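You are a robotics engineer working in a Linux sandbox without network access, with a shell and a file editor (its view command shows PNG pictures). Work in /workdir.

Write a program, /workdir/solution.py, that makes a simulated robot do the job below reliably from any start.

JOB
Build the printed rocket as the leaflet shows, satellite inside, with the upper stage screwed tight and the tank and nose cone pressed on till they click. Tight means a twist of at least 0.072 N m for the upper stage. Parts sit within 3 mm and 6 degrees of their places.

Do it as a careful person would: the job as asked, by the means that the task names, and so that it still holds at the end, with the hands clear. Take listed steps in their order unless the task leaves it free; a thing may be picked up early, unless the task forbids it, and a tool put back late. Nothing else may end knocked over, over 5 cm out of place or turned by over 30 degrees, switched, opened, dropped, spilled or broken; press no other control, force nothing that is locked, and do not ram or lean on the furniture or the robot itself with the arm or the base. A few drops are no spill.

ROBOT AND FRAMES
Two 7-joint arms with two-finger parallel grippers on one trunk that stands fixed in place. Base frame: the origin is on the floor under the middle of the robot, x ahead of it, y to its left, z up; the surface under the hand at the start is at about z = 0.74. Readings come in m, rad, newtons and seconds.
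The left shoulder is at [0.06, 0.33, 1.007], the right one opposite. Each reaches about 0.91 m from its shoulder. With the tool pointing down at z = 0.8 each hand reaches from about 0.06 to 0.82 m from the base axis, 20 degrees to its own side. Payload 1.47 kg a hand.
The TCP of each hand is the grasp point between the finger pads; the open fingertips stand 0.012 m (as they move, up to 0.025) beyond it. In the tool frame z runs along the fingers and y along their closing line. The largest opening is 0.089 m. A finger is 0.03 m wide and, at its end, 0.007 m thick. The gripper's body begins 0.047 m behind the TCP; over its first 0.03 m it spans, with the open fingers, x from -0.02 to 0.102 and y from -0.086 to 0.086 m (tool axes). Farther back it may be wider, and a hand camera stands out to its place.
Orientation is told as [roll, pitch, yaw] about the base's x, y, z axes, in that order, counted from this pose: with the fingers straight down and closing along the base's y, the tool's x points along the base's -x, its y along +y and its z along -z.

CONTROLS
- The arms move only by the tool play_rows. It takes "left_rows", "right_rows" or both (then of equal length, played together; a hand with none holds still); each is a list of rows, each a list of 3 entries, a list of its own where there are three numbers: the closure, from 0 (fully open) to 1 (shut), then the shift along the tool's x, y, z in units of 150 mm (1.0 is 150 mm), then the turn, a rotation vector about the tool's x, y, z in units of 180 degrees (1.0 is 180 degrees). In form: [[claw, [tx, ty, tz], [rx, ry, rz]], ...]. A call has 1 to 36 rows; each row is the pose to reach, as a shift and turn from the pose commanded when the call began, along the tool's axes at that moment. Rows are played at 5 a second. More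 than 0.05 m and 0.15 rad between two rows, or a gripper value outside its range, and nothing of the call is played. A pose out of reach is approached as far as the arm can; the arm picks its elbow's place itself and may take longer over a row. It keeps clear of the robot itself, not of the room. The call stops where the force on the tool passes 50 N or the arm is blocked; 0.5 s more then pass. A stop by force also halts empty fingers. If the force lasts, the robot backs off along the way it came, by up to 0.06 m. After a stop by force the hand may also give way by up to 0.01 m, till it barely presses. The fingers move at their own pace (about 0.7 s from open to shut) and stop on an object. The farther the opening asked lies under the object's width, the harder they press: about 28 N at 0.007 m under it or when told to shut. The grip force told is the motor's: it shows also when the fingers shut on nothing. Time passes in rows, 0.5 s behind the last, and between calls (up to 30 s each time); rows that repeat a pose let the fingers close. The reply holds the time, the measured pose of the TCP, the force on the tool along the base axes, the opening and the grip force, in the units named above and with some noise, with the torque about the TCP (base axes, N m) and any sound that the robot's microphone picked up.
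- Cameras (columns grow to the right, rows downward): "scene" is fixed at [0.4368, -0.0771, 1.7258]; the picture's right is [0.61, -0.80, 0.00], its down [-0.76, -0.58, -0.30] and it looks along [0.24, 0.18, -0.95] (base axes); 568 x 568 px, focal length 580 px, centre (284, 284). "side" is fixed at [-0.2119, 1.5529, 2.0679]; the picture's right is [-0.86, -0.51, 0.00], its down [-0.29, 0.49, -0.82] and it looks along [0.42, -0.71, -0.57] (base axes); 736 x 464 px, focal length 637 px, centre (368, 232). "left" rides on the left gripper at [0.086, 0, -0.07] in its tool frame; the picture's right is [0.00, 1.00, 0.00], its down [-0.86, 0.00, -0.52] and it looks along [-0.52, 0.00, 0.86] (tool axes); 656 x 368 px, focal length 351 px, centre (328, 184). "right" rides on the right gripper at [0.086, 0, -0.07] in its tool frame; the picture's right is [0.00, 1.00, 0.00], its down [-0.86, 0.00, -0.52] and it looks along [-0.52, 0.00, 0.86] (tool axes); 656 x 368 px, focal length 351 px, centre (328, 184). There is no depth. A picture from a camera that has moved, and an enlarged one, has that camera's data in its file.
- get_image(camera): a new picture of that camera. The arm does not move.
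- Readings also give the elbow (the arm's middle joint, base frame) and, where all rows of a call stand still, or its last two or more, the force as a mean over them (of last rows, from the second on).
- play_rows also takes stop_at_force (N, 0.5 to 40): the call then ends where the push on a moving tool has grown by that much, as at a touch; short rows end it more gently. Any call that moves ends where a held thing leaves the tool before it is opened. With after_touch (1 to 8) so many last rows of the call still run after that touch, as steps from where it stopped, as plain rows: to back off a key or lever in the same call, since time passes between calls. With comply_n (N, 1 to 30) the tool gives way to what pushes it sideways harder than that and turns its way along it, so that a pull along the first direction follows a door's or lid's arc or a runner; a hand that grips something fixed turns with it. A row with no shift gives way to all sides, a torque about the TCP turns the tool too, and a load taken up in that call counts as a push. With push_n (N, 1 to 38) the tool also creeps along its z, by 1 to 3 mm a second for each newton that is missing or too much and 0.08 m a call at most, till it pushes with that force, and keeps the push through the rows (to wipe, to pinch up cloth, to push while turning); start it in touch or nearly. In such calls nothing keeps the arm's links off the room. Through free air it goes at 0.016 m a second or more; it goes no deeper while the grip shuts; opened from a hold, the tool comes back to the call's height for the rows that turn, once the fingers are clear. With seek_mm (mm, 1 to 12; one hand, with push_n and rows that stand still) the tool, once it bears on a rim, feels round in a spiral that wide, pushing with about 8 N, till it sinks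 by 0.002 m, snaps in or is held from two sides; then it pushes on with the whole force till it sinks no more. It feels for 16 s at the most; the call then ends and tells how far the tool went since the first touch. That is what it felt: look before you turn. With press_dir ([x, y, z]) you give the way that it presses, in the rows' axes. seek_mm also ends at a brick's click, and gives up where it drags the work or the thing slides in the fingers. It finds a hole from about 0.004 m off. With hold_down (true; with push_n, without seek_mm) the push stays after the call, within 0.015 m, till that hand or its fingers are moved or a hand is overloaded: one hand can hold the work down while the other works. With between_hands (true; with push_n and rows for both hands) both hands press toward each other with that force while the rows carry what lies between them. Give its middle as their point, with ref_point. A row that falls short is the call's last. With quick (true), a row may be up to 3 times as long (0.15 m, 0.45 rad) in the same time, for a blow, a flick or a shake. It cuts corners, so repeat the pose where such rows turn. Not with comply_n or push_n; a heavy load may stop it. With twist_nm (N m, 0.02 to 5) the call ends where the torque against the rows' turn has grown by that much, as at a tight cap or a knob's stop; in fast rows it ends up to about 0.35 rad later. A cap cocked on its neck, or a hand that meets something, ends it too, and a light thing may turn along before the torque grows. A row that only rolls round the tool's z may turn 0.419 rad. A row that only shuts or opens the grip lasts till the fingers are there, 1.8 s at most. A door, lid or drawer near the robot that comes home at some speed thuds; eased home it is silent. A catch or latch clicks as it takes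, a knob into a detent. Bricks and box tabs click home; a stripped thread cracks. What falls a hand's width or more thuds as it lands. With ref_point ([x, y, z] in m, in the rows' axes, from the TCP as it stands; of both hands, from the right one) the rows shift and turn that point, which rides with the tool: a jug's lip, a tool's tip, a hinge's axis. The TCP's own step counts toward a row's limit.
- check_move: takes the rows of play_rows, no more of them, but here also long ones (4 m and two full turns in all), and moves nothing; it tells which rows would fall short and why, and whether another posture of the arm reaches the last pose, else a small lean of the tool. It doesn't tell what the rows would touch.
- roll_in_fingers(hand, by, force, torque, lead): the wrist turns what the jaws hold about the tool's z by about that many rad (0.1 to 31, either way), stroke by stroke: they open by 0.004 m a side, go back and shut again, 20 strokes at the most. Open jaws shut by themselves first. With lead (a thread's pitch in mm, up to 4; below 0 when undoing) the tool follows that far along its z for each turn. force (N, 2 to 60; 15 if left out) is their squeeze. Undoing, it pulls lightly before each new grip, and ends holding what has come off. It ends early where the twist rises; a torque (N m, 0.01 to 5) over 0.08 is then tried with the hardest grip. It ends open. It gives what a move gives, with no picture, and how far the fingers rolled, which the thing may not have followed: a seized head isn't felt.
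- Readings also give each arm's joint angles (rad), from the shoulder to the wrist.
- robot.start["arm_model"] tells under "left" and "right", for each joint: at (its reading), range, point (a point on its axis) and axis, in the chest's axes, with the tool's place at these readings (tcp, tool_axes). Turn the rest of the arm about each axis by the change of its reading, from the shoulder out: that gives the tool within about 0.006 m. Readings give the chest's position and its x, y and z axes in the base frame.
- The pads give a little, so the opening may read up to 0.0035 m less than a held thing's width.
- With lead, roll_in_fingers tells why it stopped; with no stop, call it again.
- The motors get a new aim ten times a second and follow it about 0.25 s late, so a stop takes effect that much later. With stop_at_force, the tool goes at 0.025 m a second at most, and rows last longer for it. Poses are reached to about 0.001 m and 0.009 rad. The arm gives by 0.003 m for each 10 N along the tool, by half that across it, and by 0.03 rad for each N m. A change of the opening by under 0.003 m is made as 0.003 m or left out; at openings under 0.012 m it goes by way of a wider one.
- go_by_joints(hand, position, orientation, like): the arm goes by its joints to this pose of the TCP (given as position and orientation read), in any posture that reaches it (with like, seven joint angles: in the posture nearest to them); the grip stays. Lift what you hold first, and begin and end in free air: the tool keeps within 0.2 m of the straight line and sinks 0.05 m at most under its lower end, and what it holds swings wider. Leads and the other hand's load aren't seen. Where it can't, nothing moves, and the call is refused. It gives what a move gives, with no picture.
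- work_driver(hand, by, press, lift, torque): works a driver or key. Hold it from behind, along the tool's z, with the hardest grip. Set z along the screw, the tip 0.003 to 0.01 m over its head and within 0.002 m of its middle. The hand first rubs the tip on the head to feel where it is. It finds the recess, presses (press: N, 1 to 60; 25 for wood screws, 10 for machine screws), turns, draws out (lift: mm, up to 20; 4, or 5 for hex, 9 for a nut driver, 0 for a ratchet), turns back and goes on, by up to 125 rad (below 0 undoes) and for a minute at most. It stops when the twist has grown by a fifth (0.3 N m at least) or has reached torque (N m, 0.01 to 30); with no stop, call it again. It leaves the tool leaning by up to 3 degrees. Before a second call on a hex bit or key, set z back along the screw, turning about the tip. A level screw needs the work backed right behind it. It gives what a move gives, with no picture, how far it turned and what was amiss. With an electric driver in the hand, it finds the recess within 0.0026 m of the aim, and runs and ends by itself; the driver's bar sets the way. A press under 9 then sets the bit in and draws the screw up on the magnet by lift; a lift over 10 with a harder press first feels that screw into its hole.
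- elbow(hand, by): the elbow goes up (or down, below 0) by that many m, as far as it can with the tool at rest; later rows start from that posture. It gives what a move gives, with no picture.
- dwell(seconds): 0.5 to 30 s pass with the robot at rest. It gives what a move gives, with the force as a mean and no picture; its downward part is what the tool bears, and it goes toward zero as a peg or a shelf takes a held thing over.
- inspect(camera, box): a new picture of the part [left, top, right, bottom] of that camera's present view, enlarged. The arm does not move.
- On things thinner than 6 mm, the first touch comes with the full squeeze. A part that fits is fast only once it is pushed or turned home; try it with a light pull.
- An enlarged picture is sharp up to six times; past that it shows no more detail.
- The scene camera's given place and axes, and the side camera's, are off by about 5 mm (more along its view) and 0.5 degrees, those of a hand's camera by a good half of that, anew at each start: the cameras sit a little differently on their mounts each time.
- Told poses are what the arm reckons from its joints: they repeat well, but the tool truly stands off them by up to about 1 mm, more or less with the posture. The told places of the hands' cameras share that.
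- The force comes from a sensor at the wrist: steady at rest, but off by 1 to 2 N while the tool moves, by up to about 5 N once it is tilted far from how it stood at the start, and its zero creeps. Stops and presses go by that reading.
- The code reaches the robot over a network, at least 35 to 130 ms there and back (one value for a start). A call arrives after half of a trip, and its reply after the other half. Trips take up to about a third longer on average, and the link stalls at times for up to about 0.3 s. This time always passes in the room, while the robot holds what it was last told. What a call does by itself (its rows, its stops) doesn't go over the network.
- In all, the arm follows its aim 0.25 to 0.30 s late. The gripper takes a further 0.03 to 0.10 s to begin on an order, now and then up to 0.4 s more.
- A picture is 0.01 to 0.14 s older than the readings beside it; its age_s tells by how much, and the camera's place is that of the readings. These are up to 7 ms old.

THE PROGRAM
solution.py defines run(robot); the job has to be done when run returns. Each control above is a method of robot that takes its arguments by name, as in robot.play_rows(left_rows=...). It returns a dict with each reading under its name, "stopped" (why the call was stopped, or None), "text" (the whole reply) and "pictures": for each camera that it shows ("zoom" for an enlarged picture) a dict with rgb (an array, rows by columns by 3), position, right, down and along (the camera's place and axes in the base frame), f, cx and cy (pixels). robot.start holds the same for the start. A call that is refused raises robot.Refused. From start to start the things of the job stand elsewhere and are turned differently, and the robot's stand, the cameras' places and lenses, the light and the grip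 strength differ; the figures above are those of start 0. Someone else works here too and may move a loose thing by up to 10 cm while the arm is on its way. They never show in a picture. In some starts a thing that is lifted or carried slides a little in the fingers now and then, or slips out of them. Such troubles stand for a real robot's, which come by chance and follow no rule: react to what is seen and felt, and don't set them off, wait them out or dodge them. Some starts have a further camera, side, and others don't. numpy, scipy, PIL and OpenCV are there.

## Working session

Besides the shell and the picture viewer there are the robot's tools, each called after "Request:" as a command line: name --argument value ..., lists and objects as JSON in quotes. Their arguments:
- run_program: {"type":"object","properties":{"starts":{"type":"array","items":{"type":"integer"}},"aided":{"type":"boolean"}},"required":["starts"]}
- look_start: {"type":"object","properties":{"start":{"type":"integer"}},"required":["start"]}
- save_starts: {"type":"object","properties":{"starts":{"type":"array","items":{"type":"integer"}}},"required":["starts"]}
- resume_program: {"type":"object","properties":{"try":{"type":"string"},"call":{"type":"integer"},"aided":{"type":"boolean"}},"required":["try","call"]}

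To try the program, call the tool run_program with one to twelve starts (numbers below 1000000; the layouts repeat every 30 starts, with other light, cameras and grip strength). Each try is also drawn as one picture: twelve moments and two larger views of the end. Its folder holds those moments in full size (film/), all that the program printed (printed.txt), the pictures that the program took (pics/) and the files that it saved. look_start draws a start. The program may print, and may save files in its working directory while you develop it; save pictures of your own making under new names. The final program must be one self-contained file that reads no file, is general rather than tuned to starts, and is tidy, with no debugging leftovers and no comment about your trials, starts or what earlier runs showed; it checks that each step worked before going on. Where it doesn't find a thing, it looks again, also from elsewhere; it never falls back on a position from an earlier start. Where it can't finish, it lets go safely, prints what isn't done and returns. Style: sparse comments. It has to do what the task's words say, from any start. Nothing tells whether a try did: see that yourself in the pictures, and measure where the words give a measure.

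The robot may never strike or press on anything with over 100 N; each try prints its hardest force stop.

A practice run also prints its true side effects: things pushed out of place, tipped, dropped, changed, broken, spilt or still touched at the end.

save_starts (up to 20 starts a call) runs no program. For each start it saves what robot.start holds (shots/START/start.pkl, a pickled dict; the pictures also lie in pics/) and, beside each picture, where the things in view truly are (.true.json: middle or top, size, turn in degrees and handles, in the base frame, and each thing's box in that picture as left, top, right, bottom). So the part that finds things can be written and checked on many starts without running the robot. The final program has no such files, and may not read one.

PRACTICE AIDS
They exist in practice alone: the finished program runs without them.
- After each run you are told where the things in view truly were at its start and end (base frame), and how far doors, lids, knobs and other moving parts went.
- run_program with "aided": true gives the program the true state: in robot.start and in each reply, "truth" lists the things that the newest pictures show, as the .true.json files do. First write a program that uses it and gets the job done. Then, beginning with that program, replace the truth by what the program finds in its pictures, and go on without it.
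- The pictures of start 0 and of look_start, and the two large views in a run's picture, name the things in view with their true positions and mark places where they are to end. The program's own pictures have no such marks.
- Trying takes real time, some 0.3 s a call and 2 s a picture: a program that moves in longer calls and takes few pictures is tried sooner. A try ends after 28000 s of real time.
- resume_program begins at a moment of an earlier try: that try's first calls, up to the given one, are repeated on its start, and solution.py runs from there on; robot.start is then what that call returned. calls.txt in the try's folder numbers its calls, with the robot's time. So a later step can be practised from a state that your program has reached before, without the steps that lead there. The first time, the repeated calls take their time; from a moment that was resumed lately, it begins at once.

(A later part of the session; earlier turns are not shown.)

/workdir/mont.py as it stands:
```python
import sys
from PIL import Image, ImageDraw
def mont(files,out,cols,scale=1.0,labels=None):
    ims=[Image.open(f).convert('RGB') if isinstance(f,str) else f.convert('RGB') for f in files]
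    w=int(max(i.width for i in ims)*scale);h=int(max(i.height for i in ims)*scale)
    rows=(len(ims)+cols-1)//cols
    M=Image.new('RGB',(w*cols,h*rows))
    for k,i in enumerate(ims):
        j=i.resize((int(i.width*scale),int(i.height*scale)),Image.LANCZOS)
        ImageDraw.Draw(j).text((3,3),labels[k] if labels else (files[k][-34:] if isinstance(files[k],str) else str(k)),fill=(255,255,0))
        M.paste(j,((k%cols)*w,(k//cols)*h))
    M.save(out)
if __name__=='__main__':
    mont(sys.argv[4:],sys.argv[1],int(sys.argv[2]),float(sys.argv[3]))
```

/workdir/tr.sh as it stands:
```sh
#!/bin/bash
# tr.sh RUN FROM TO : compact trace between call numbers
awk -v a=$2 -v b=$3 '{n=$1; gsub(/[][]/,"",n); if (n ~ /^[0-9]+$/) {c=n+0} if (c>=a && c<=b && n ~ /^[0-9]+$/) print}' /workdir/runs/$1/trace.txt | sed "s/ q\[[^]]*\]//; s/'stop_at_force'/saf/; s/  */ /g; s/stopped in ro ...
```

```bash
cd /workdir; cut -c1-170 runs/027_start20/log.txt | tail -60; ./tr.sh 027_start20 120 175 200
```

```text
[3 7s] detect 1.1s tra0.73 tra0.66
[3 7s] detect 0.4s sta0.78
[4 7s] detect 4.3s tan0.80 nos0.64 sat0.76 upp0.69 col0.77
[5 7s] detect 5.5s fin0.77 fin0.69 fin0.69 fin0.66 boo0.77 boo0.76
[7 22s] scene error [15.03 -0.06 -4.05]
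[24 54s] mount [ 0.27 -1.2   2.11] [ 0.24 -0.04 -0.04] [391.5  -0.6 740.1][   0.2   -0.  -134.9] [391.2  -0.3 739.7][  -0.     0.  -134.8] [391.3  -0.7 740.2][   0.1    0
[31 70s] mount [ 0.77 -2.28 -0.22] [-0.07 -0.12 -0.08] [390.4   1.1 740. ][   0.     0.1 -135. ] [390.4   0.9 739.9][   0.1    0.2 -135. ] [390.3   1.1 740.2][   0.1    0
[34 75s] scene error [-1.41 -2.2  -5.7 ]
[50 104s] seat fin True 0.73 [-0.77 -0.36 -0.28] 3.5
[50 104s] MOUNTED fin -0.8 -> -0.8
[58 116s] !! found no way to pass the fin over
[59 116s] !! found no way to pass the fin over
[77 152s] seat fin True 0.66 [-1.07  0.4   0.46] 4.1
[77 152s] MOUNTED fin 0.4 -> 0.4
[91 183s] seat fin True 0.70 [-0.67 -0.67 -0.25] 3.8
[91 183s] MOUNTED fin -0.2 -> -0.2
[107 215s] seat fin True 0.66 [-0.19  0.29  0.58] 0.2
[107 215s] MOUNTED fin -0.0 -> -0.0
[126 258s] passed tank [ 0.  -0.  53.5][180.    0.2 -90. ]
[134 276s]     play_rows stopped in row 13 (left hand): the force on the tool changed by as much as was asked; the commanded pose now lies on the row's line, as far along
[137 278s] seat tank True 0.82 [-0.02 -0.79  0.24] 0.4
[137 278s] MOUNTED tank 0.8 -> 0.8
[168 353s] !! the booster does not go in
[170 355s] !! found no way to pass the booster over
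[170 355s] !! found no clear way
[171 355s] !! found no way to pass the booster over
[172 355s] !! found no way to pass the booster over
[172 355s] !! found no clear way
[173 355s] !! found no way to pass the booster over
[174 355s] !! found no way to pass the booster over
[174 355s] !! found no clear way
[174 355s] !! found no clear way
[174 355s] !! found no clear way
[174 355s] !! found no clear way
[174 355s] !! found no clear way
[174 355s] !! found no clear way
[174 355s] !! found no clear way
[174 355s] !! found no clear way
 120 245.9 l go_b [527.7 83.8 939.6][108.7 49.2 62.8] w62.0 F[-0.1 0.1 -0.2] 
[121] grip tank [558.7 -6. 857.8][108.4 49.7 -25.2] G [ 0. 0. 52.9][180. 0. -90.] 62
 122 251.3 l play {saf: 5} [545.9 32.7 892.4][108.1 49.6 65. ] w62.0 F[0.2 0.1 0. ] 
 123 253.1 l play [545.9 32.8 892.4][108.1 49.6 65. ] w47.2 F[-0.1 0.2 -0.2] 
 124 254.2 r play [550. -0.4 880.1][-108.2 49.1 -152.9] w60.0 F[ 0.7 0.5 -0.5] 
 125 255.3 r play [538.2 -36.2 912.6][-108.4 49.1 -152.9] w60.0 F[ 0.5 0.4 -0.5] 
 126 258.0 r go_b [ 329.7 -550.1 1020. ][ 0.2 0. 68.7] w60.0 F[0.1 0.1 0.4] 
 127 259.1 l play [544.8 32. 908.8][108.1 49.6 65.1] w47.2 F[ 0. 0.2 -0.4] 
 128 261.5 l go_b [391.1 -0.8 910.1][ 0. 0. 134.6] w47.2 F[ 0. -0.5 -0.3] 
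 129 262.4 l go_b [391.3 -0.7 889.8][ 0. 0. 134.7] w47.2 F[ 0.1 -0.1 -0.6] 
[130] load tank 0.87 slid [ 0.09 -0.41 -0.54] [ 0.08 -0.16 0.09]
[130] rocket 0.72 moved [-0.2 0.2 0.4][0.1 0.1 0.2]
 131 266.0 l play {saf: 3} [391. -0.2 882.9][ 0. 0. 134.7] w47.2 F[ 0. -0.1 -0.3] 
[131] before [ 0.4 0.3 15.6][ 0.1 -0.1 -0.1]
 132 270.1 l play {saf: 3} [391.2 -0.3 868.1][ 0. 0. 134.7] w47.2 F[-0.1 -0.3 0.4] STOP 17 
[132] felt True [0.5 0.1 0.8][ 0.1 -0.1 -0.1] F [-0.1 -0.3 0.4]
 133 272.6 l play {saf: 14} [391.4 -0.6 868.1][ 0. 0. 134.7] w47.2 F[-0.2 0. 1.2] STOP 9 
 134 275.8 l play {saf: 21} [391. -0.8 866.6][ 0. 0.1 134.8] w47.2 F[ 0.2 -0.5 -1.5] STOP 13 
 135 276.9 l play [390.9 -0.6 867.7][ 0. 0.1 134.8] w59.6 F[-0.1 0. 0.1] 
 136 278.0 l play [390.7 -0.2 917.3][ 0. 0.1 134.7] w59.6 F[-0.1 -0.2 -0.1] 
[137] rocket 0.83 moved [-0.1 -0.4 -0.7][0.2 0. 0.1]
 138 279.8 l play [390.8 -0.1 916.9][ 0. 0.1 134.8] w34.4 F[-0.1 -0.1 0. ] 
 139 280.9 l play [391.2 0.4 930.2][ 0. 0.1 134.8] w34.4 F[-0.1 -0.2 -0.1] 
 140 284.8 l go_b [712.7 231.1 929.3][-0.2 -0.2 -0.2] w34.4 F[-0.4 -0.2 0.2] 
 141 286.1 l play [713.2 231.4 868.9][-0.1 0. 0.2] w34.4 F[-0.1 0. -0.1] 
[142] refind booster 0.67 moved [ 0.78 -0.37 -0.57] 0.4 [707.1 230.8 743.9][ 0. -0.1 0.3]
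[142] refind booster 0.72 moved [ 0.59 -0.65 -0.1 ] 0.3 [707. 320.8 744.1][ 0.1 -0.3 0.2]
[142] grip booster [707.1 230.8 743.9][ 0. -0.1 0.3] G [ 7. 0. 75.][180. 0. 180.] 34
 143 290.1 l play {saf: 5} [714.3 231.5 818.7][-0.1 0. 0.3] w34.4 F[ 0. -0.1 0.1] 
 144 291.2 l play [714.4 231.5 818.8][-0.1 -0.1 0.3] w20.0 F[ 0. -0.2 0.2] 
 145 292.7 l play {saf: 8} [714.2 230.9 839.7][-0.1 -0.1 0.3] w20.0 F[-0.2 -0.2 -0.3] 
 146 295.3 l play [713.2 230.3 959.5][-0.1 0. 0.3] w20.0 F[-0.2 0. -0.5] 
 147 301.1 l go_b [356.5 -33.6 959.9][ 0.2 0.1 -135.2] w20.0 F[ 0.1 -0.3 0.1] 
 148 302.2 l go_b [356.4 -33.8 922.3][ 0.1 0.1 -135.2] w20.0 F[-0.1 -0.2 -0.3] 
[149] load booster 0.81 slid [-5.46 4.26 -0.57] [ -1.21 -0.42 124.49]
[149] rocket 0.82 moved [0.1 0.1 0.6][-0.2 -0.1 0. ]
 150 310.9 l play {saf: 3} [372.3 -30.5 922.9][ -0.3 0.9 -10.5] w20.0 F[ 0.2 0. -0.4] 
[151] load booster 0.88 slid [-0.48 -0.67 0.11] [ 0.19 0.19 -0.64]
[151] rocket 0.74 moved [-0.2 0.5 0.3][ 0.1 0.2 -0.1]
 152 315.7 l play {saf: 3} [375.2 -26.6 916.8][ 0.1 0.6 -11.5] w20.0 F[-0.1 0. 0. ] 
[152] before [ 0.1 -0.2 44. ][-0. 0. -0.1]
 153 317.2 l play {saf: 3} [375.2 -26.9 913.4][ 0.1 0.6 -11.5] w20.0 F[-0.4 -0.6 0.4] STOP 5 
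[153] felt True [ 0.3 0. 40.6][-0. 0. -0.1] F [-0.4 -0.6 0.4]
 154 321.8 l play {'push_n': 5, 'seek_mm': 3, 'press_dir': [np.float64(-0.010999778168008754), np.float64(-0.0019998776679676783), np.float64(0.9999375007317048)]} [373.1 -27.7 899.9][ 0.7 0.4 -11. ] 
[154] before [ 1.7 -1.1 27.1][-0.1 0.6 0.4]
 155 323.5 l play {saf: 8} [373. -27.7 899.9][ 0.7 0.4 -11. ] w20.0 F[-0.5 0.2 0.7] STOP 6 
[155] felt True [ 1.7 -1.1 27.1][-0.1 0.6 0.4] F [-0.5 0.2 0.7]
 156 325.4 l play {saf: 9} [373.3 -27.9 923.1][ 0.7 0.4 -11. ] w20.0 F[-0.1 -0.1 -0.3] 
[157] load booster 0.89 slid [-0.65 0.26 -0.32] [0. 0.09 0.03]
[157] rocket 0.71 moved [ 0.1 0.1 -0.1][-0. -0. 0.]
 158 329.3 l play {saf: 3} [374.9 -26.5 916.1][ 0. 0.4 -11.5] w20.0 F[-0.2 -0.2 0.2] 
[158] before [-0.4 0.1 43.7][ 0.2 0. -0.1]
 159 331.0 l play {saf: 3} [374.6 -27. 912.8][ -0. 0.5 -11.4] w20.0 F[-0.9 -0.3 0. ] STOP 5 
[159] felt True [ 0.2 0.1 40.4][ 0.1 -0. -0. ] F [-0.9 -0.3 0. ]
 160 334.7 l play {'push_n': 5, 'seek_mm': 3, 'press_dir': [np.float64(-0.007999914666939735), np.float64(-0.0), np.float64(0.9999680001706666)]} [373.8 -28. 900.1][ 0.2 0.2 -11.4] w20.0 F[ 0. -0.7 0.
[160] before [ 1.1 0.4 27.7][ 0.3 0.3 -0. ]
 161 336.4 l play {saf: 8} [373.7 -28. 900.1][ 0.2 0.3 -11.4] w20.0 F[-0.1 0. 0.9] STOP 6 
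[161] felt True [ 1.3 0.2 27.7][ 0.2 0.2 -0. ] F [-0.1 0. 0.9]
 162 338.3 l play {saf: 9} [373.6 -28.3 922. ][ 0.2 0.2 -11.4] w20.0 F[ 0. -0.3 -0.3] 
[163] load booster 0.88 slid [-0.13 0.08 -0.06] [-0.13 -0.13 0.26]
[163] rocket 0.73 moved [-0.1 0. 0.1][-0. -0. 0.]
 164 343.1 l play {saf: 3} [375.6 -26.7 916.4][ -0.2 0.6 -10.9] w20.0 F[0. 0. 0.] 
[164] before [-0.4 0.7 43.9][ 0.2 -0.1 0.2]
 165 344.7 l play {saf: 3} [374.8 -26.9 913.2][ -0.2 0.6 -10.9] w20.0 F[-0.8 -0.5 0. ] STOP 5 
[165] felt True [ 0.3 0.2 40.7][ 0.2 -0.1 0.2] F [-0.8 -0.5 0. ]
 166 349.3 l play {'push_n': 5, 'seek_mm': 3, 'press_dir': [np.float64(-0.010999778168008753), np.float64(0.00399974733642735), np.float64(0.9999315011047003)]} [373.7 -28.2 900.3][ 0.4 0.7 -10.8] w20
[166] before [ 1.4 -0.2 27.9][-0.2 0.4 0.2]
 167 351.0 l play {saf: 8} [373.6 -28.1 900.3][ 0.4 0.7 -10.8] w20.0 F[-0.5 0.1 1.1] STOP 6 
[167] felt True [ 1.4 -0.3 27.9][-0.2 0.4 0.2] F [-0.5 0.1 1.1]
 168 352.9 l play {saf: 9} [373.7 -28.4 922.4][ 0.3 0.6 -10.8] w20.0 F[-0.2 0.1 0. ] 
 169 355.2 l play {saf: 9} [374.3 -28.2 962.1][ 0.3 0.6 -10.8] w20.0 F[-0.1 -0.2 -0.2] 
[170] load booster 0.78 slid [ 0.19 -0.48 0.31] [ 0.01 0.39 -0.22]
[171] load booster 0.80 slid [-0.01 -0. 0.2 ] [-0.02 0.05 0.44]
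[172] load booster 0.81 slid [-0.07 -0. 0.11] [ 0.01 0.03 -0.15]
[173] load booster 0.80 slid [-0.06 -0.01 0.06] [-0.01 0.01 0.07]
[174] load booster 0.82 slid [-0.07 0.01 -0.02] [ 0.02 0.07 -0.11]
```

```bash
cd /workdir && cat dev/t_ml.py; cat dev/off.py; cat dev/lib.py; ls runs/027_start20 | head -80 | tr '\n' ' '; rm -f v/a.png; python3 mont.py v/a.png 2 1 runs/027_start20/o149.png runs/027_start20/o151.png $(ls runs/027_start24/o1[5-6]*.png | head -4); grep -n 'load booster' runs/027_start24/trace.txt | head
```

```text
from off import *
import glob,time,re
kinds=sys.argv[1].split(',')
for d in sorted(sum([glob.glob(f'../runs/{p}') for p in sys.argv[2:]],[])):
  run=d.split('/')[-1]
  S=sorted(int(f[-7:-4]) for f in glob.glob(f'../runs/{run}/s*.pkl'))
  for n,name,q0 in re.findall(r'\[(\d+)\] load ([a-z ]+) (\d\.\d+)',open(d+'/trace.txt').read()):
    if name[:3] not in kinds: continue
    n=int(n)
    j=job(f'../runs/{run}/s{max(s for s in S if s<n):03d}.pkl'); v=load(run,n); A,w,name,G=v.arm
    class Ar:
        T=A; width=w; load=KINDS[name]; grasp=G
        held=property(lambda s: Thing(s.load,s.T@inv(s.grasp)))
    a=Ar(); t=time.time(); q=j.measure_load(a,v); m=a.load.mesh.middle
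    print(run,n,name[:3],q0,f'{q:.2f}',np.round((apply(inv(a.grasp),m)-apply(inv(G),m))*1e3,1),np.round(to_twist(inv(a.grasp)@G)[3:]/DEG,1),f'{time.time()-t:.1f}s')
"""restore a saved job state offline"""
from lib import *
import base64, lib
def job(path):
    st = pickle.load(open(path,'rb'))
    class R: pass
    robot=R()
    pics = {n: dict(position=np.zeros(3), right=EX, down=EY, along=EZ, f=f, cx=c[0] + .5, cy=c[1] + .5, rgb=np.zeros((*sz[::-1], 3))) for n, (f, c, sz) in zip(('left', 'right'), st['lens'])}
    robot.start = {**st['readings'], 'pictures': pics}
    j = Job(robot)
    j.trays = [Thing(TRAY, T) for T in st['trays']]; j.loose = [Thing(KINDS[k], T) for k, T in st['loose']]
    j.mounted = [(KINDS[k], T) for k, T in st['mounted']]; j.back, j.scene_offset = st['back'], st['off']
    if st['rocket'] is not None:
        j.rocket = Thing(STAND, st['rocket'])
        for k, T in j.mounted: j.rocket.mesh = j.rocket.mesh.joined(k.mesh, T)
    for a, d in zip(j.arms, st['arms']):
        vars(a).update(d); a.load = a.load and KINDS[a.load]
    return j
import glob,sys,os,pickle
sys.path.insert(0,'/workdir')
for _f in sorted(glob.glob('/workdir/src/s*.py')):
    if os.path.basename(_f)[1]<=os.environ.get('UPTO','9'): exec(compile(open(_f).read(),_f,'exec'))
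from mont import mont
from PIL import Image
np.set_printoptions(precision=3,suppress=True,linewidth=200)
def overlay(view,items,up=1,others=(),crop=None):
    im=np.ascontiguousarray((255*np.clip((view.rgb-4)/255*1.2,0,1)**.7).astype('uint8'))
    im=cv2.resize(im,None,fx=up,fy=up,interpolation=cv2.INTER_CUBIC)
    for it in items:
        mesh,T=it[:2]
        pts,n,_=view.outline(mesh,T,45,others)
        if not len(pts): continue
        px=view.project(apply(T,pts)); slack=max(.7,.25*MM*view.scale(apply(T,mesh.middle)))
        off,clear=view.edges(px,n,slack)
        for p,o,c in zip(px,off,clear):
            cv2.circle(im,tuple(np.round(((p+.5)*up-.5)*16).astype(int)),9,(0,255,0) if abs(o)<slack and c>.2 else (255,0,255),-1,cv2.LINE_AA,4)
        if len(it)>2: cv2.putText(im,it[2],tuple((px.mean(0)*up).astype(int)),0,.4,(0,255,255))
    return Image.fromarray(im)
def rectify(v,T,ax,a,b,res=.1):
    A,B=np.meshgrid(np.arange(*a,res),np.arange(*b,res)); P=np.zeros(A.shape+(3,)); P[...,ax[0]]=A*MM; P[...,ax[1]]=B*MM
    im=cv2.remap(v.rgb,v.project(apply(T,P)).astype(np.float32),None,cv2.INTER_CUBIC); im=np.ascontiguousarray((255*np.clip(im/255.,0,1)**.6).astype('uint8'))
    for x in range(int(a[0]),int(a[1]),5):
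        u=int((x-a[0])/res); cv2.line(im,(u,0),(u,1000),(0,120,255),1); cv2.putText(im,str(x),(u,12),0,.35,(255,255,255))
    for x in range(int(b[0]),int(b[1]),5):
        u=int((x-b[0])/res); cv2.line(im,(0,u),(1000,u),(0,120,255),1); cv2.putText(im,str(x),(0,u),0,.35,(255,255,255))
    return Image.fromarray(im)
def show(T):
    return f"{np.round(T[:3,3]*1e3,2)} {np.round(Rotation.from_matrix(T[:3,:3]).as_euler('ZYZ' if T[2,2]<.99 else 'xyz',degrees=True),2)}"
KINDS={k.name:k for k in [STAND,TRAY,*KIT]} if 'KIT' in globals() else {}
def load(run,n):
    import glob as _g
    d=pickle.load(open(_g.glob(f'/workdir/runs/{run}/v{n:03d}.pkl')[0],'rb'))
    v=View(d['picture'],*d['args'])
    arm=min(d['arms'],key=lambda a:norm(a[0][:3,3]-v.T[:3,3]))
    if norm(arm[0][:3,3]-v.T[:3,3])<.2: v.blockers=[(finger_mesh(round(arm[1]/MM)),arm[0])]
    v.arm=arm; v.things=[Thing(KINDS[k],T) for k,T in d['things']]
    return v
calls.txt film film.png log.txt o003.png o004.png o005.png o007.png o010.png o020.png o022.png o024.png o027.png o029.png o031.png o034.png o037.png o045.png o050.png o053.png o058.png o059.png o066.png o072.png o077.png o080.png o086.png o091.png o094.png o102.png o107.png o111.png o116.png o118.png o121.png o130.png o137.png o142.png o149.png o151.png o157.png o163.png o170.png o171.png o172.png o173.png o174.png pics printed.txt s034.pkl s050.pkl s057.pkl s058.pkl s063.pkl s077.pkl s091.pkl s107.pkl s115.pkl s137.pkl s169.pkl s170.pkl s171.pkl s172.pkl s173.pkl solution.py trace.txt v003.pkl v004.pkl v005.pkl v007.pkl v010.pkl v020.pkl v022.pkl v024.pkl v027.pkl v029.pkl v031.pkl v033.pkl v034.pkl v037.pkl 214:[156] load booster 0.75 slid [-0.09  0.48  0.2 ] [ 0.03  0.12 -0.4 ]
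233:[171] load booster 0.80 slid [-5.5   3.77 -0.89] [ -1.98  -1.35 132.55]
236:[173] load booster 0.82 slid [-0.37  0.47  0.13] [-0.21  0.35  0.27]
247:[179] load booster 0.83 slid [-0.6  -0.23 -0.06] [-0.03 -0.07 -0.25]
258:[185] load booster 0.81 slid [-0.17  0.24  0.11] [-0.09  0.17  0.24]
270:[192] load booster 0.75 slid [-0.18  0.08 -0.01] [-0.15  0.62 -0.26]
271:[193] load booster 0.77 slid [-0.05  0.    0.14] [-0.01  0.05 -0.21]
272:[194] load booster 0.76 slid [-0.05  0.03  0.13] [ 0.03  0.06 -0.52]
273:[195] load booster 0.75 slid [-0.04  0.02  0.09] [ 0.01  0.06 -0.5 ]
274:[196] load booster 0.76 slid [-0.04  0.03  0.07] [-0.01  0.06 -0.34]
```

View /workdir/v/a.png

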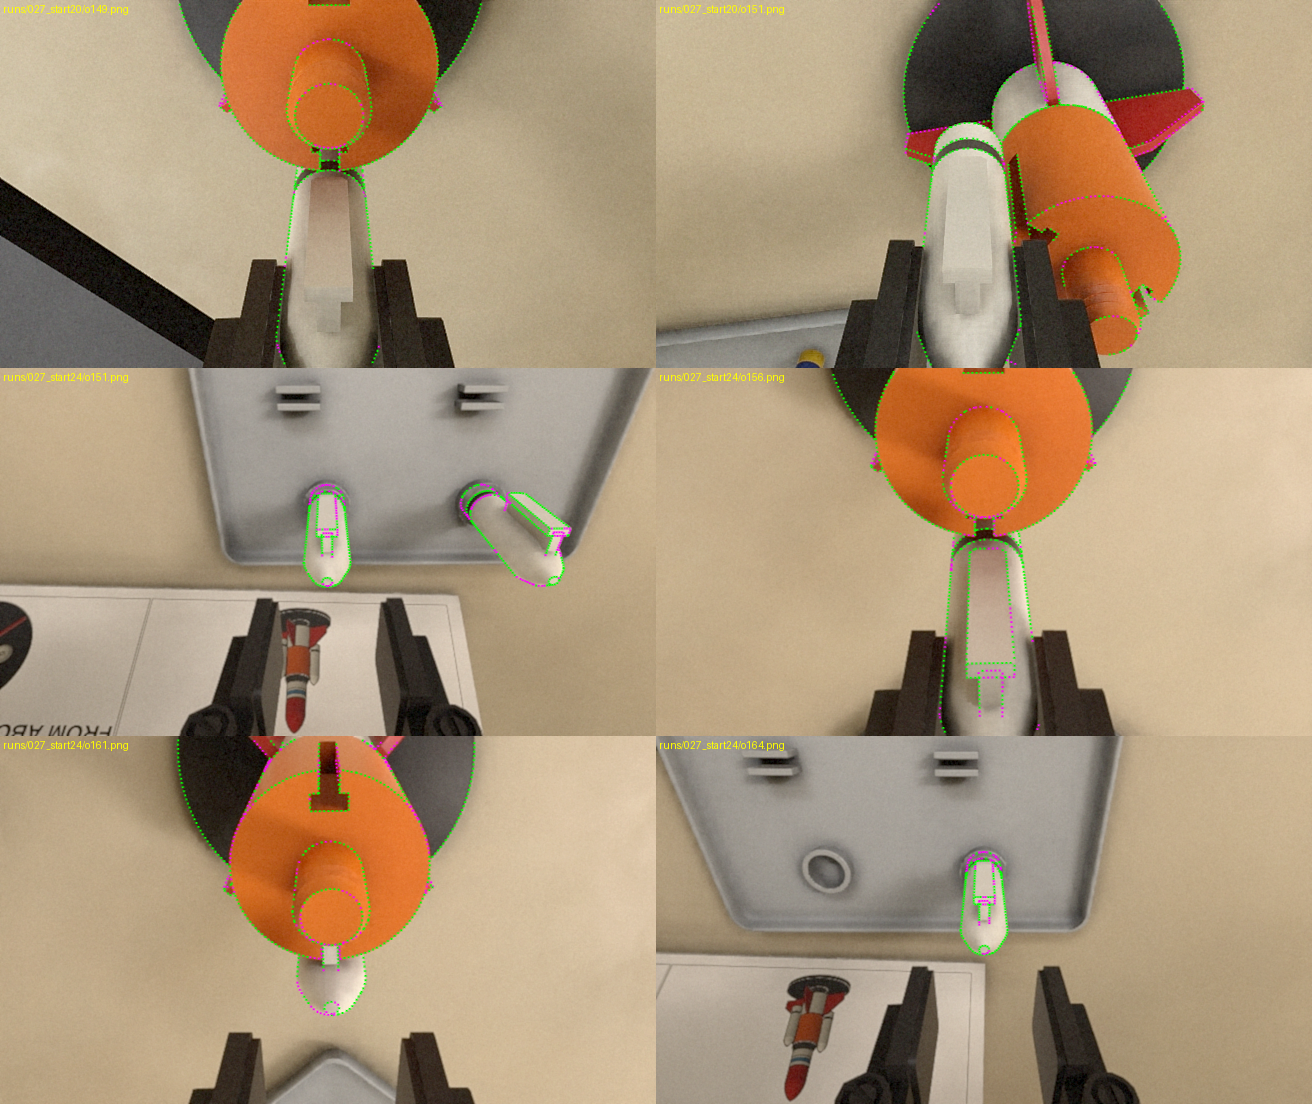

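```bash
cd /workdir && cut -c1-150 runs/027_start13/log.txt | tail -42; grep -n 'nose cone' runs/027_start13/trace.txt | head -20;  echo; cut -c1-150 runs/027_start19/log.txt | grep -v 'detect [0-9.]*s$' | tail -30; grep -n collar runs/027_start19/trace.txt | head -20
```

```text
[215 502s] seat upper stage True 0.74 [-0.1   0.41  0.39] 0.2
[215 502s] MOUNTED upper stage 6.5 -> 6.5
[219 509s] refind failed nose cone
[232 546s] seat satellite True 0.86 [ 0.08 -0.45  1.7 ] 0.5
[232 546s] MOUNTED satellite 7.3 -> 1.0
[235 552s] refind failed nose cone
[235 552s] !! the nose cone is no longer where it was
[237 555s] detect 0.9s tra0.89 tra0.65
[238 555s] detect 0.0s
[239 555s] detect 0.7s nos0.65
[242 562s] refind failed nose cone
[242 562s] !! the nose cone is no longer where it was
[244 566s] detect 1.0s tra0.88 tra0.65
[245 566s] detect 0.1s
[246 566s] detect 0.9s nos0.66
[249 574s] refind failed nose cone
[249 574s] !! the nose cone is no longer where it was
[251 577s] detect 1.0s tra0.89 tra0.65
[252 577s] detect 0.1s
[253 577s] detect 0.8s nos0.65
[256 586s] refind failed nose cone
[256 586s] !! the nose cone is no longer where it was
[258 589s] detect 0.9s tra0.89 tra0.64
[259 589s] detect 0.1s
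[260 589s] detect 0.7s nos0.67
[263 597s] refind failed nose cone
[263 597s] !! the nose cone is no longer where it was
[265 600s] detect 0.7s tra0.89 tra0.64
[266 600s] detect 0.1s
[267 600s] detect 0.7s nos0.64
[270 608s] refind failed nose cone
[270 608s] !! the nose cone is no longer where it was
[272 611s] detect 1.2s tra0.88 tra0.64
[273 611s] detect 0.1s
[274 611s] detect 0.8s nos0.65
[277 620s] refind failed nose cone
[277 620s] !! the nose cone is no longer where it was
[279 623s] detect 0.8s tra0.89 tra0.65
[280 623s] detect 0.1s
[281 623s] detect 0.6s nos0.64
[284 631s] refind failed nose cone
[284 631s] !! the nose cone is no longer where it was
17:      nose cone 0.74 [ 547.3 -328.   762.5] [ 573.7 -315.1  760.3][-153.9   85.8   -1.6]
89:      nose cone 0.73 [ 549.  -329.   762.5] [ 575.4 -316.   760.6][-153.9   86.3   -1.6]
295:[219] refind nose cone False
315:[235] refind nose cone False
322:      nose cone 0.65 [ 548.7 -329.1  762.5] [ 575.1 -316.3  759.2][-154.2   83.6   -1.5]
325:[242] refind nose cone False
332:      nose cone 0.66 [ 549.  -328.8  762.5] [ 575.4 -315.8  760.3][-153.6   85.7   -1. ]
335:[249] refind nose cone False
342:      nose cone 0.65 [ 548.7 -329.1  762.5] [ 575.1 -316.3  759.2][-154.2   83.6   -1.5]
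345:[256] refind nose cone False
352:      nose cone 0.67 [ 548.8 -329.   762.5] [ 575.2 -316.3  759.4][-154.2   84.    -1.6]
355:[263] refind nose cone False
362:      nose cone 0.64 [ 548.7 -329.   762.5] [ 575.1 -316.3  759.1][-154.3   83.5   -1.5]
365:[270] refind nose cone False
372:      nose cone 0.65 [ 548.7 -329.1  762.5] [ 575.1 -316.3  759.2][-154.2   83.6   -1.6]
375:[277] refind nose cone False
382:      nose cone 0.64 [ 548.9 -328.9  762.4] [ 575.3 -316.1  759.7][-154.1   84.7   -1.9]
385:[284] refind nose cone False

[130 255s] MOUNTED tank 8.3 -> 1.0
[146 294s] seat booster True 0.70 [-0.13 -0.14  0.44] 0.3
[146 294s] MOUNTED booster -0.7 -> -0.7
[161 326s] seat booster True 0.83 [ 0.25 -0.2   0.38] 0.6
[161 326s] MOUNTED booster -0.8 -> -0.8
[172 348s]     go_by_joints stopped (right hand): the held thing left the tool; the commanded pose is now the measured one ['heard: thud']
[172 348s] !! the collar slipped out of the fingers
[174 352s] detect 1.1s tra0.73 tra0.62
[175 352s] detect 1.6s nos0.88 sat0.69 upp0.61
[222 413s] !! found no collar
[224 416s] detect 1.0s tra0.74 tra0.62
[225 416s] detect 1.5s nos0.88 sat0.69 upp0.60
[272 475s] !! found no collar
[274 477s] detect 0.9s tra0.74 tra0.64
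[275 477s] detect 1.2s nos0.88 sat0.69 upp0.60
[322 539s] !! found no collar
[324 542s] detect 0.8s tra0.73 tra0.63
[325 542s] detect 1.5s nos0.88 sat0.70 upp0.60
[372 604s] !! found no collar
[374 607s] detect 0.9s tra0.74 tra0.63
[375 607s] detect 1.6s nos0.88 sat0.69 upp0.60
[422 676s] !! found no collar
[424 679s] detect 1.5s tra0.73 tra0.63
[425 679s] detect 2.1s nos0.88 sat0.69 upp0.60
[472 747s] !! found no collar
[474 749s] detect 1.4s tra0.73 tra0.63
[475 749s] detect 2.4s nos0.88 sat0.70 upp0.60
[501 781s] detect 0.3s col0.67
[504 786s] refind failed collar
[504 786s] !! the collar is no longer where it was
28:      collar 0.72 [ 678.4 -154.5  749. ] [ 678.4 -154.5  743. ][0.  0.  0.1]
214:[166] refind collar 0.67 moved [-0.21 -1.74  0.82] 0.8 [ 690.9 -162.4  743.8][ 0.   0.1 -0.7]
216:[166] grip collar [ 690.9 -162.4  743.8][ 0.   0.1 -0.7] G [ 0.   0.  23.8][180.   0. 150.] 60
587:      collar 0.67 [351.  157.3 746.1] [351.  157.3 740.1][-0.   0.   0.4]
590:[504] refind collar False
```

```bash
cd /workdir && rm -f v/a.png; python3 mont.py v/a.png 2 1 runs/027_start13/o235.png runs/027_start13/o239.png runs/027_start19/o175.png runs/027_start19/o166.png runs/027_start19/o177.png runs/027_start19/o179.png; ls runs/027_start19/o1[7-9]*; ./tr.sh 027_start19 164 180; sed -n 215,232p runs/027_start19/trace.txt | cut -c1-200
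```

```text
runs/027_start19/o174.png
runs/027_start19/o175.png
runs/027_start19/o176.png
runs/027_start19/o177.png
runs/027_start19/o178.png
runs/027_start19/o179.png
runs/027_start19/o180.png
runs/027_start19/o181.png
runs/027_start19/o182.png
runs/027_start19/o183.png
runs/027_start19/o184.png
runs/027_start19/o185.png
runs/027_start19/o186.png
runs/027_start19/o188.png
runs/027_start19/o190.png
runs/027_start19/o193.png
runs/027_start19/o195.png
runs/027_start19/o197.png
runs/027_start19/o199.png
 164 332.5 r play [ 330.2 -545.8 1018. ][ 0.3 1.1 69.5] w59.6 F[0. 0.1 0.2] 
 165 337.6 r go_b [ 690.7 -160.3 807.1][ -0.2 0. -29.8] w59.6 F[-0.1 0. 0. ] 
[166] refind collar 0.67 moved [-0.21 -1.74 0.82] 0.8 [ 690.9 -162.4 743.8][ 0. 0.1 -0.7]
[166] refind nose cone 0.79 moved [-0.3 -0.89 -0.12] 12.1 [ 622.3 -186. 772.3][ 66.9 111. -3. ]
[166] grip collar [ 690.9 -162.4 743.8][ 0. 0.1 -0.7] G [ 0. 0. 23.8][180. 0. 150.] 60
 167 339.6 r play [ 691.5 -163.5 806.8][ -0.2 0. -30.6] w59.6 F[ 0. 0. -0.1] 
 168 341.9 r play {saf: 5} [ 690.9 -162.1 768. ][ 0.3 0. -30.6] w59.6 F[-0.3 -0.3 0. ] 
 169 342.9 r play [ 690.6 -162.1 767.7][ 0.2 0. -30.6] w45.5 F[-0.3 -0.1 -0.1] 
 170 344.6 r play {saf: 8} [ 690.5 -162. 787.8][ 0.2 0. -30.6] w45.5 F[-0.1 -0.4 -0.2] 
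 171 346.5 r play [ 690.6 -162. 877.5][ 0.2 0. -30.6] w45.5 F[-0.2 0. 0.1] 
 172 347.9 r go_b [604.6 -67.4 912. ][ 1.4 0.3 -34.3] w40.3 F[-3.9 6.9 3.8] stopped the held thing left the tool; the commanded pose is now the measured ['heard: thud']
 173 352.5 r go_b [ 331.7 -546.2 1020. ][ 0.3 1.4 69.1] w40.3 F[ 4.9 8.6 -0.9] 
[166] refind nose cone 0.79 moved [-0.3  -0.89 -0.12] 12.1 [ 622.3 -186.   772.3][ 66.9 111.   -3. ]
[166] grip collar [ 690.9 -162.4  743.8][ 0.   0.1 -0.7] G [ 0.   0.  23.8][180.   0. 150.] 60
    167 339.6 r play  [ 691.5 -163.5  806.8][ -0.2   0.  -30.6] w59.6 F[ 0.   0.  -0.1] q[ 0.23  0.8   0.04  1.34 -0.04  1.   -2.33]  
    168 341.9 r play {'stop_at_force': 5} [ 690.9 -162.1  768. ][  0.3   0.  -30.6] w59.6 F[-0.3 -0.3  0. ] q[ 0.22  0.86  0.05  1.36 -0.04  0.92 -2.33]  
    169 342.9 r play  [ 690.6 -162.1  767.7][  0.2   0.  -30.6] w45.5 F[-0.3 -0.1 -0.1] q[ 0.22  0.86  0.05  1.36 -0.04  0.92 -2.33]  
    170 344.6 r play {'stop_at_force': 8} [ 690.5 -162.   787.8][  0.2   0.  -30.6] w45.5 F[-0.1 -0.4 -0.2] q[ 0.22  0.83  0.05  1.36 -0.04  0.96 -2.32]  
    171 346.5 r play  [ 690.6 -162.   877.5][  0.2   0.  -30.6] w45.5 F[-0.2  0.   0.1] q[ 0.24  0.72  0.03  1.28 -0.02  1.15 -2.33]  
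    172 347.9 r go_b  [604.6 -67.4 912. ][  1.4   0.3 -34.3] w40.3 F[-3.9  6.9  3.8] q[ 0.39  0.49  0.06  1.55 -0.01  1.09 -2.09] stopped (right hand): the held thing left the tool; the commanded pose
    173 352.5 r go_b  [ 331.7 -546.2 1020. ][ 0.3  1.4 69.1] w40.3 F[ 4.9  8.6 -0.9] q[-0.67 -0.45  0.01  2.32 -0.02  1.27  1.28]  
tra0.96 tra1.07
      tray 0.73 [ 626.3 -112.8  744.4] [ 626.3 -112.7  737.4][0.8 0.2 0.3]
      tray 0.62 [624.2 323.5 743.8] [624.2 323.3 736.8][-1.6  0.2 -0. ]
nos1.12 sat1.03 upp0.88 col0.00 col0.00 col0.00 col0.00 col0.00
      nose cone 0.88 [ 633.4 -159.7  761.8] [ 622.6 -186.8  766.3][68.2 98.8 -1.9]
      satellite 0.69 [ 536.4 -115.5  756.3] [ 536.4 -115.5  744.3][-0.  -0.3 -2.9]
      upper stage 0.61 [547.2 -67.9 767.5] [547.1 -67.9 747.5][-0.1  0.2 -3.1]
col0.00 col0.00 col0.00 col0.00 col0.00
col0.00 col0.00 col0.00 col0.00 col0.00
```

View /workdir/v/a.png

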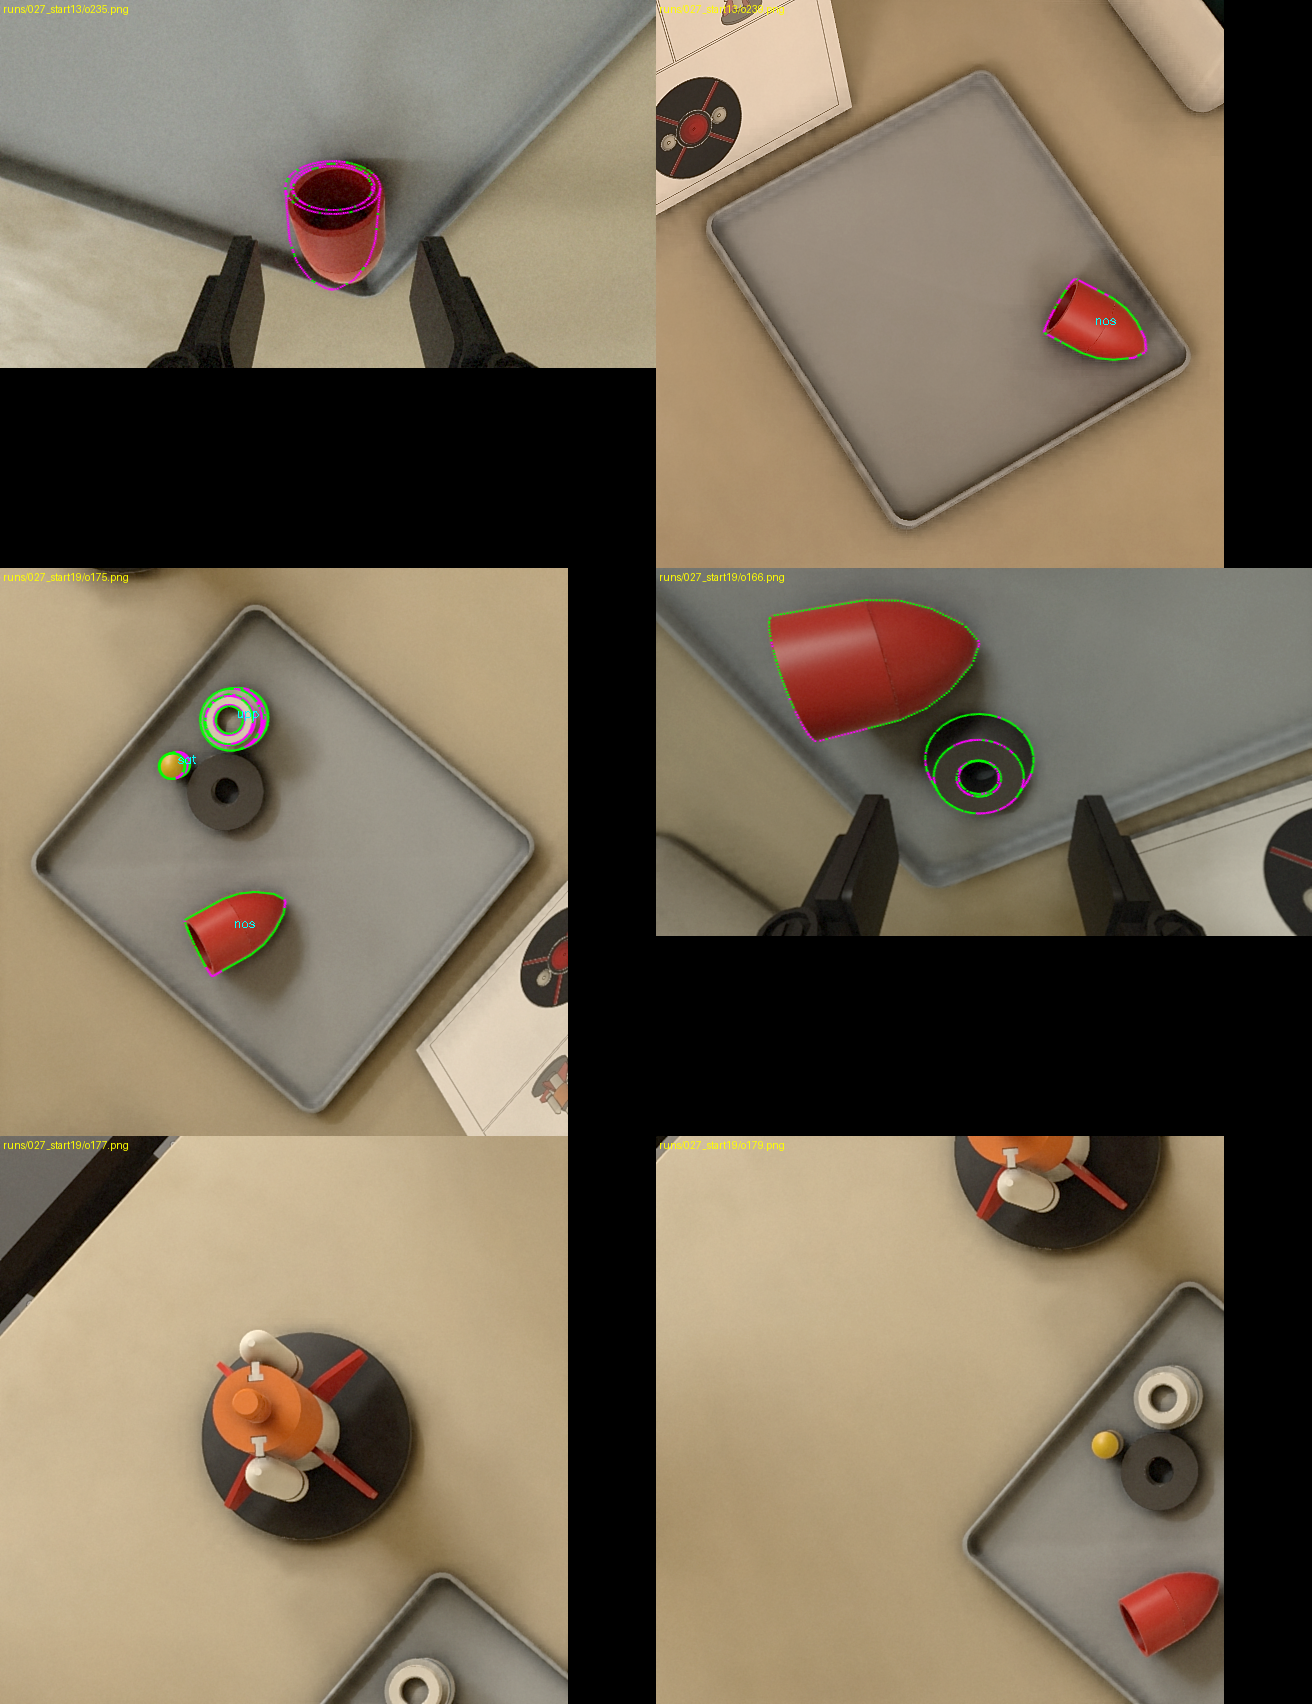

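```bash
cd /workdir && for r in 026_start7 026_start9 026_start10 027_start13 027_start19; do n=$(grep 'slipped' runs/$r/log.txt | head -1 | sed 's/\[\([0-9]*\).*/\1/'); echo "== $r $n; mounted before: $(awk -v n=$n '{x=$1; gsub(/\[/,"",x); if (x+0<=n && /MOUNTED/) c++} END{print c+0}' runs/$r/log.txt)"; ./tr.sh $r $((n-3)) $((n+2)) 170 | grep -v '^\['; done; grep -E '^ +(18[0-9]|19[0-3]) ' runs/027_start19/trace.txt | cut -c1-130; cat runs/027_start19/calls.txt | sed -n 168,176p | cut -c1-300
```

```text
== 026_start7 74; mounted before: 2
 71 134.2 l play [623. 306.8 793.6][ -0. -0.2 -89.2] w4.0 F[-0.1 -0.1 1.6] 
 72 135.6 l play {saf: 8} [622.9 306.6 813.1][ 0. -0.1 -89.2] w4.0 F[ 0.1 0.2 -0.2] 
 73 137.0 l play [623.3 305.7 902.6][ -0.1 -0.1 -89.2] w4.0 F[ 0.2 0. -0.6] 
 74 139.0 l go_b [440.9 -49.8 902.4][ 0.3 0.5 -86.1] w0.0 F[0. 0.3 0.2] stopped the held thing left the tool; the commanded pose is now the measured ['heard: thud']
 75 141.5 l go_b [ 329.6 550.3 1019.9][ 0. -0.1 -68.9] w0.0 F[0.2 0.2 0.1] 
== 026_start9 72; mounted before: 2
 69 142.2 l play {saf: 5} [612. 262.9 792.7][ 0. 0.2 -89.5] w18.8 F[-0.3 0.1 -0.1] 
 70 143.2 l play [611.9 263. 792.7][ 0.4 0. -89.5] w4.0 F[0.3 0.3 0. ] 
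 71 144.6 l play {saf: 8} [612.3 262.4 812.5][ 0.4 0. -89.5] w4.0 F[-0.3 0.1 -0.1] 
 72 148.2 l go_b [450.7 51.7 870. ][ 0.2 0.2 100.8] w0.0 F[-0.5 -0.5 0.1] stopped the held thing left the tool; the commanded pose is now the measured 
 73 151.3 l go_b [ 329.5 549.9 1020.4][ 0. 0. -68.8] w0.0 F[-0.1 0.3 -0.1] 
== 026_start10 63; mounted before: 0
 60 121.4 l play {saf: 5} [578.9 220. 793.4][ 0.1 0.1 -89.6] w18.1 F[ 0. -0.3 0.2] 
 61 122.4 l play [579.2 219.7 793.5][ 0.2 0.1 -89.3] w4.0 F[ 0.2 -0.1 0.3] 
 62 124.6 l play {saf: 8} [578.8 219.7 813. ][ 0.2 0. -89.3] w4.0 F[ 0.3 -0.1 0.1] 
 63 128.1 l go_b [403.7 55. 869.9][ -0.2 0.3 102.5] w0.0 F[-0.6 -0.3 -0.1] stopped the held thing left the tool; the commanded pose is now the measured 
 64 131.3 l go_b [ 329.4 550.1 1020.2][ -0.3 0. -68.7] w0.0 F[ 0.4 -0.2 0.5] 
== 027_start13 54; mounted before: 1
 51 110.4 l play {saf: 5} [562.7 212.1 788.5][ -0.2 0.2 -90.2] w18.7 F[-0.2 -0.2 0.2] 
 52 111.4 l play [562.6 212. 788.4][ -0.2 0.2 -90.2] w4.1 F[-0.3 -0.4 0.3] 
 53 112.8 l play {saf: 8} [562.5 212.3 809.1][ -0.1 0.2 -90.2] w4.1 F[-0.4 -0.1 0. ] 
 54 114.4 l play [562.1 213.1 899. ][ -0.1 0.2 -90.2] w0.0 F[-0.5 -0.3 0.2] STOP 3 the held thing left the tool; the commanded pose is now the 
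 55 116.3 l go_b [ 329. 549.9 1020.3][ 0.1 -0.1 -68.6] w0.0 F[0.3 0.4 0. ] 
== 027_start19 172; mounted before: 7
 169 342.9 r play [ 690.6 -162.1 767.7][ 0.2 0. -30.6] w45.5 F[-0.3 -0.1 -0.1] 
 170 344.6 r play {saf: 8} [ 690.5 -162. 787.8][ 0.2 0. -30.6] w45.5 F[-0.1 -0.4 -0.2] 
 171 346.5 r play [ 690.6 -162. 877.5][ 0.2 0. -30.6] w45.5 F[-0.2 0. 0.1] 
 172 347.9 r go_b [604.6 -67.4 912. ][ 1.4 0.3 -34.3] w40.3 F[-3.9 6.9 3.8] stopped the held thing left the tool; the commanded pose is now the measured ['heard: thud']
 173 352.5 r go_b [ 331.7 -546.2 1020. ][ 0.3 1.4 69.1] w40.3 F[ 4.9 8.6 -0.9] 
    187 364.2 r go_b  [ 641.8 -112.5  940.9][179.5  15.7   0.6] w40.3 F[0.3 0.3 0.1] q[ 0.38  0.35  0.01  1.74 -0.15  0.8   0.48] 
    189 366.7 r go_b  [ 633.6 -125.6  941.3][120.3  15.9  -0.6] w40.3 F[0.2 0.  0. ] q[ 0.44  0.47 -0.01  1.51 -0.3   1.15  1.61] 
    191 369.4 r go_b  [ 330.3 -546.3 1020.2][-0.   1.3 69.2] w40.3 F[4.1 8.1 0.3] q[-0.68 -0.46  0.01  2.33 -0.02  1.26  1.27]  
    192 371.1 l go_b  [637.4 330.1 941.8][-148.5   15.9   -1.4] w31.7 F[ 0.7 -0.2  0.7] q[ 0.05  0.22 -0.01  1.91 -0.22  0.79  0.7
168 341.9 s play_rows
169 342.9 s play_rows
170 344.6 s play_rows
171 346.5 s play_rows
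172 347.9 s go_by_joints
173 352.5 s go_by_joints
174 352.6 s get_image
175 354.1 s inspect
176 356.1 s inspect
```

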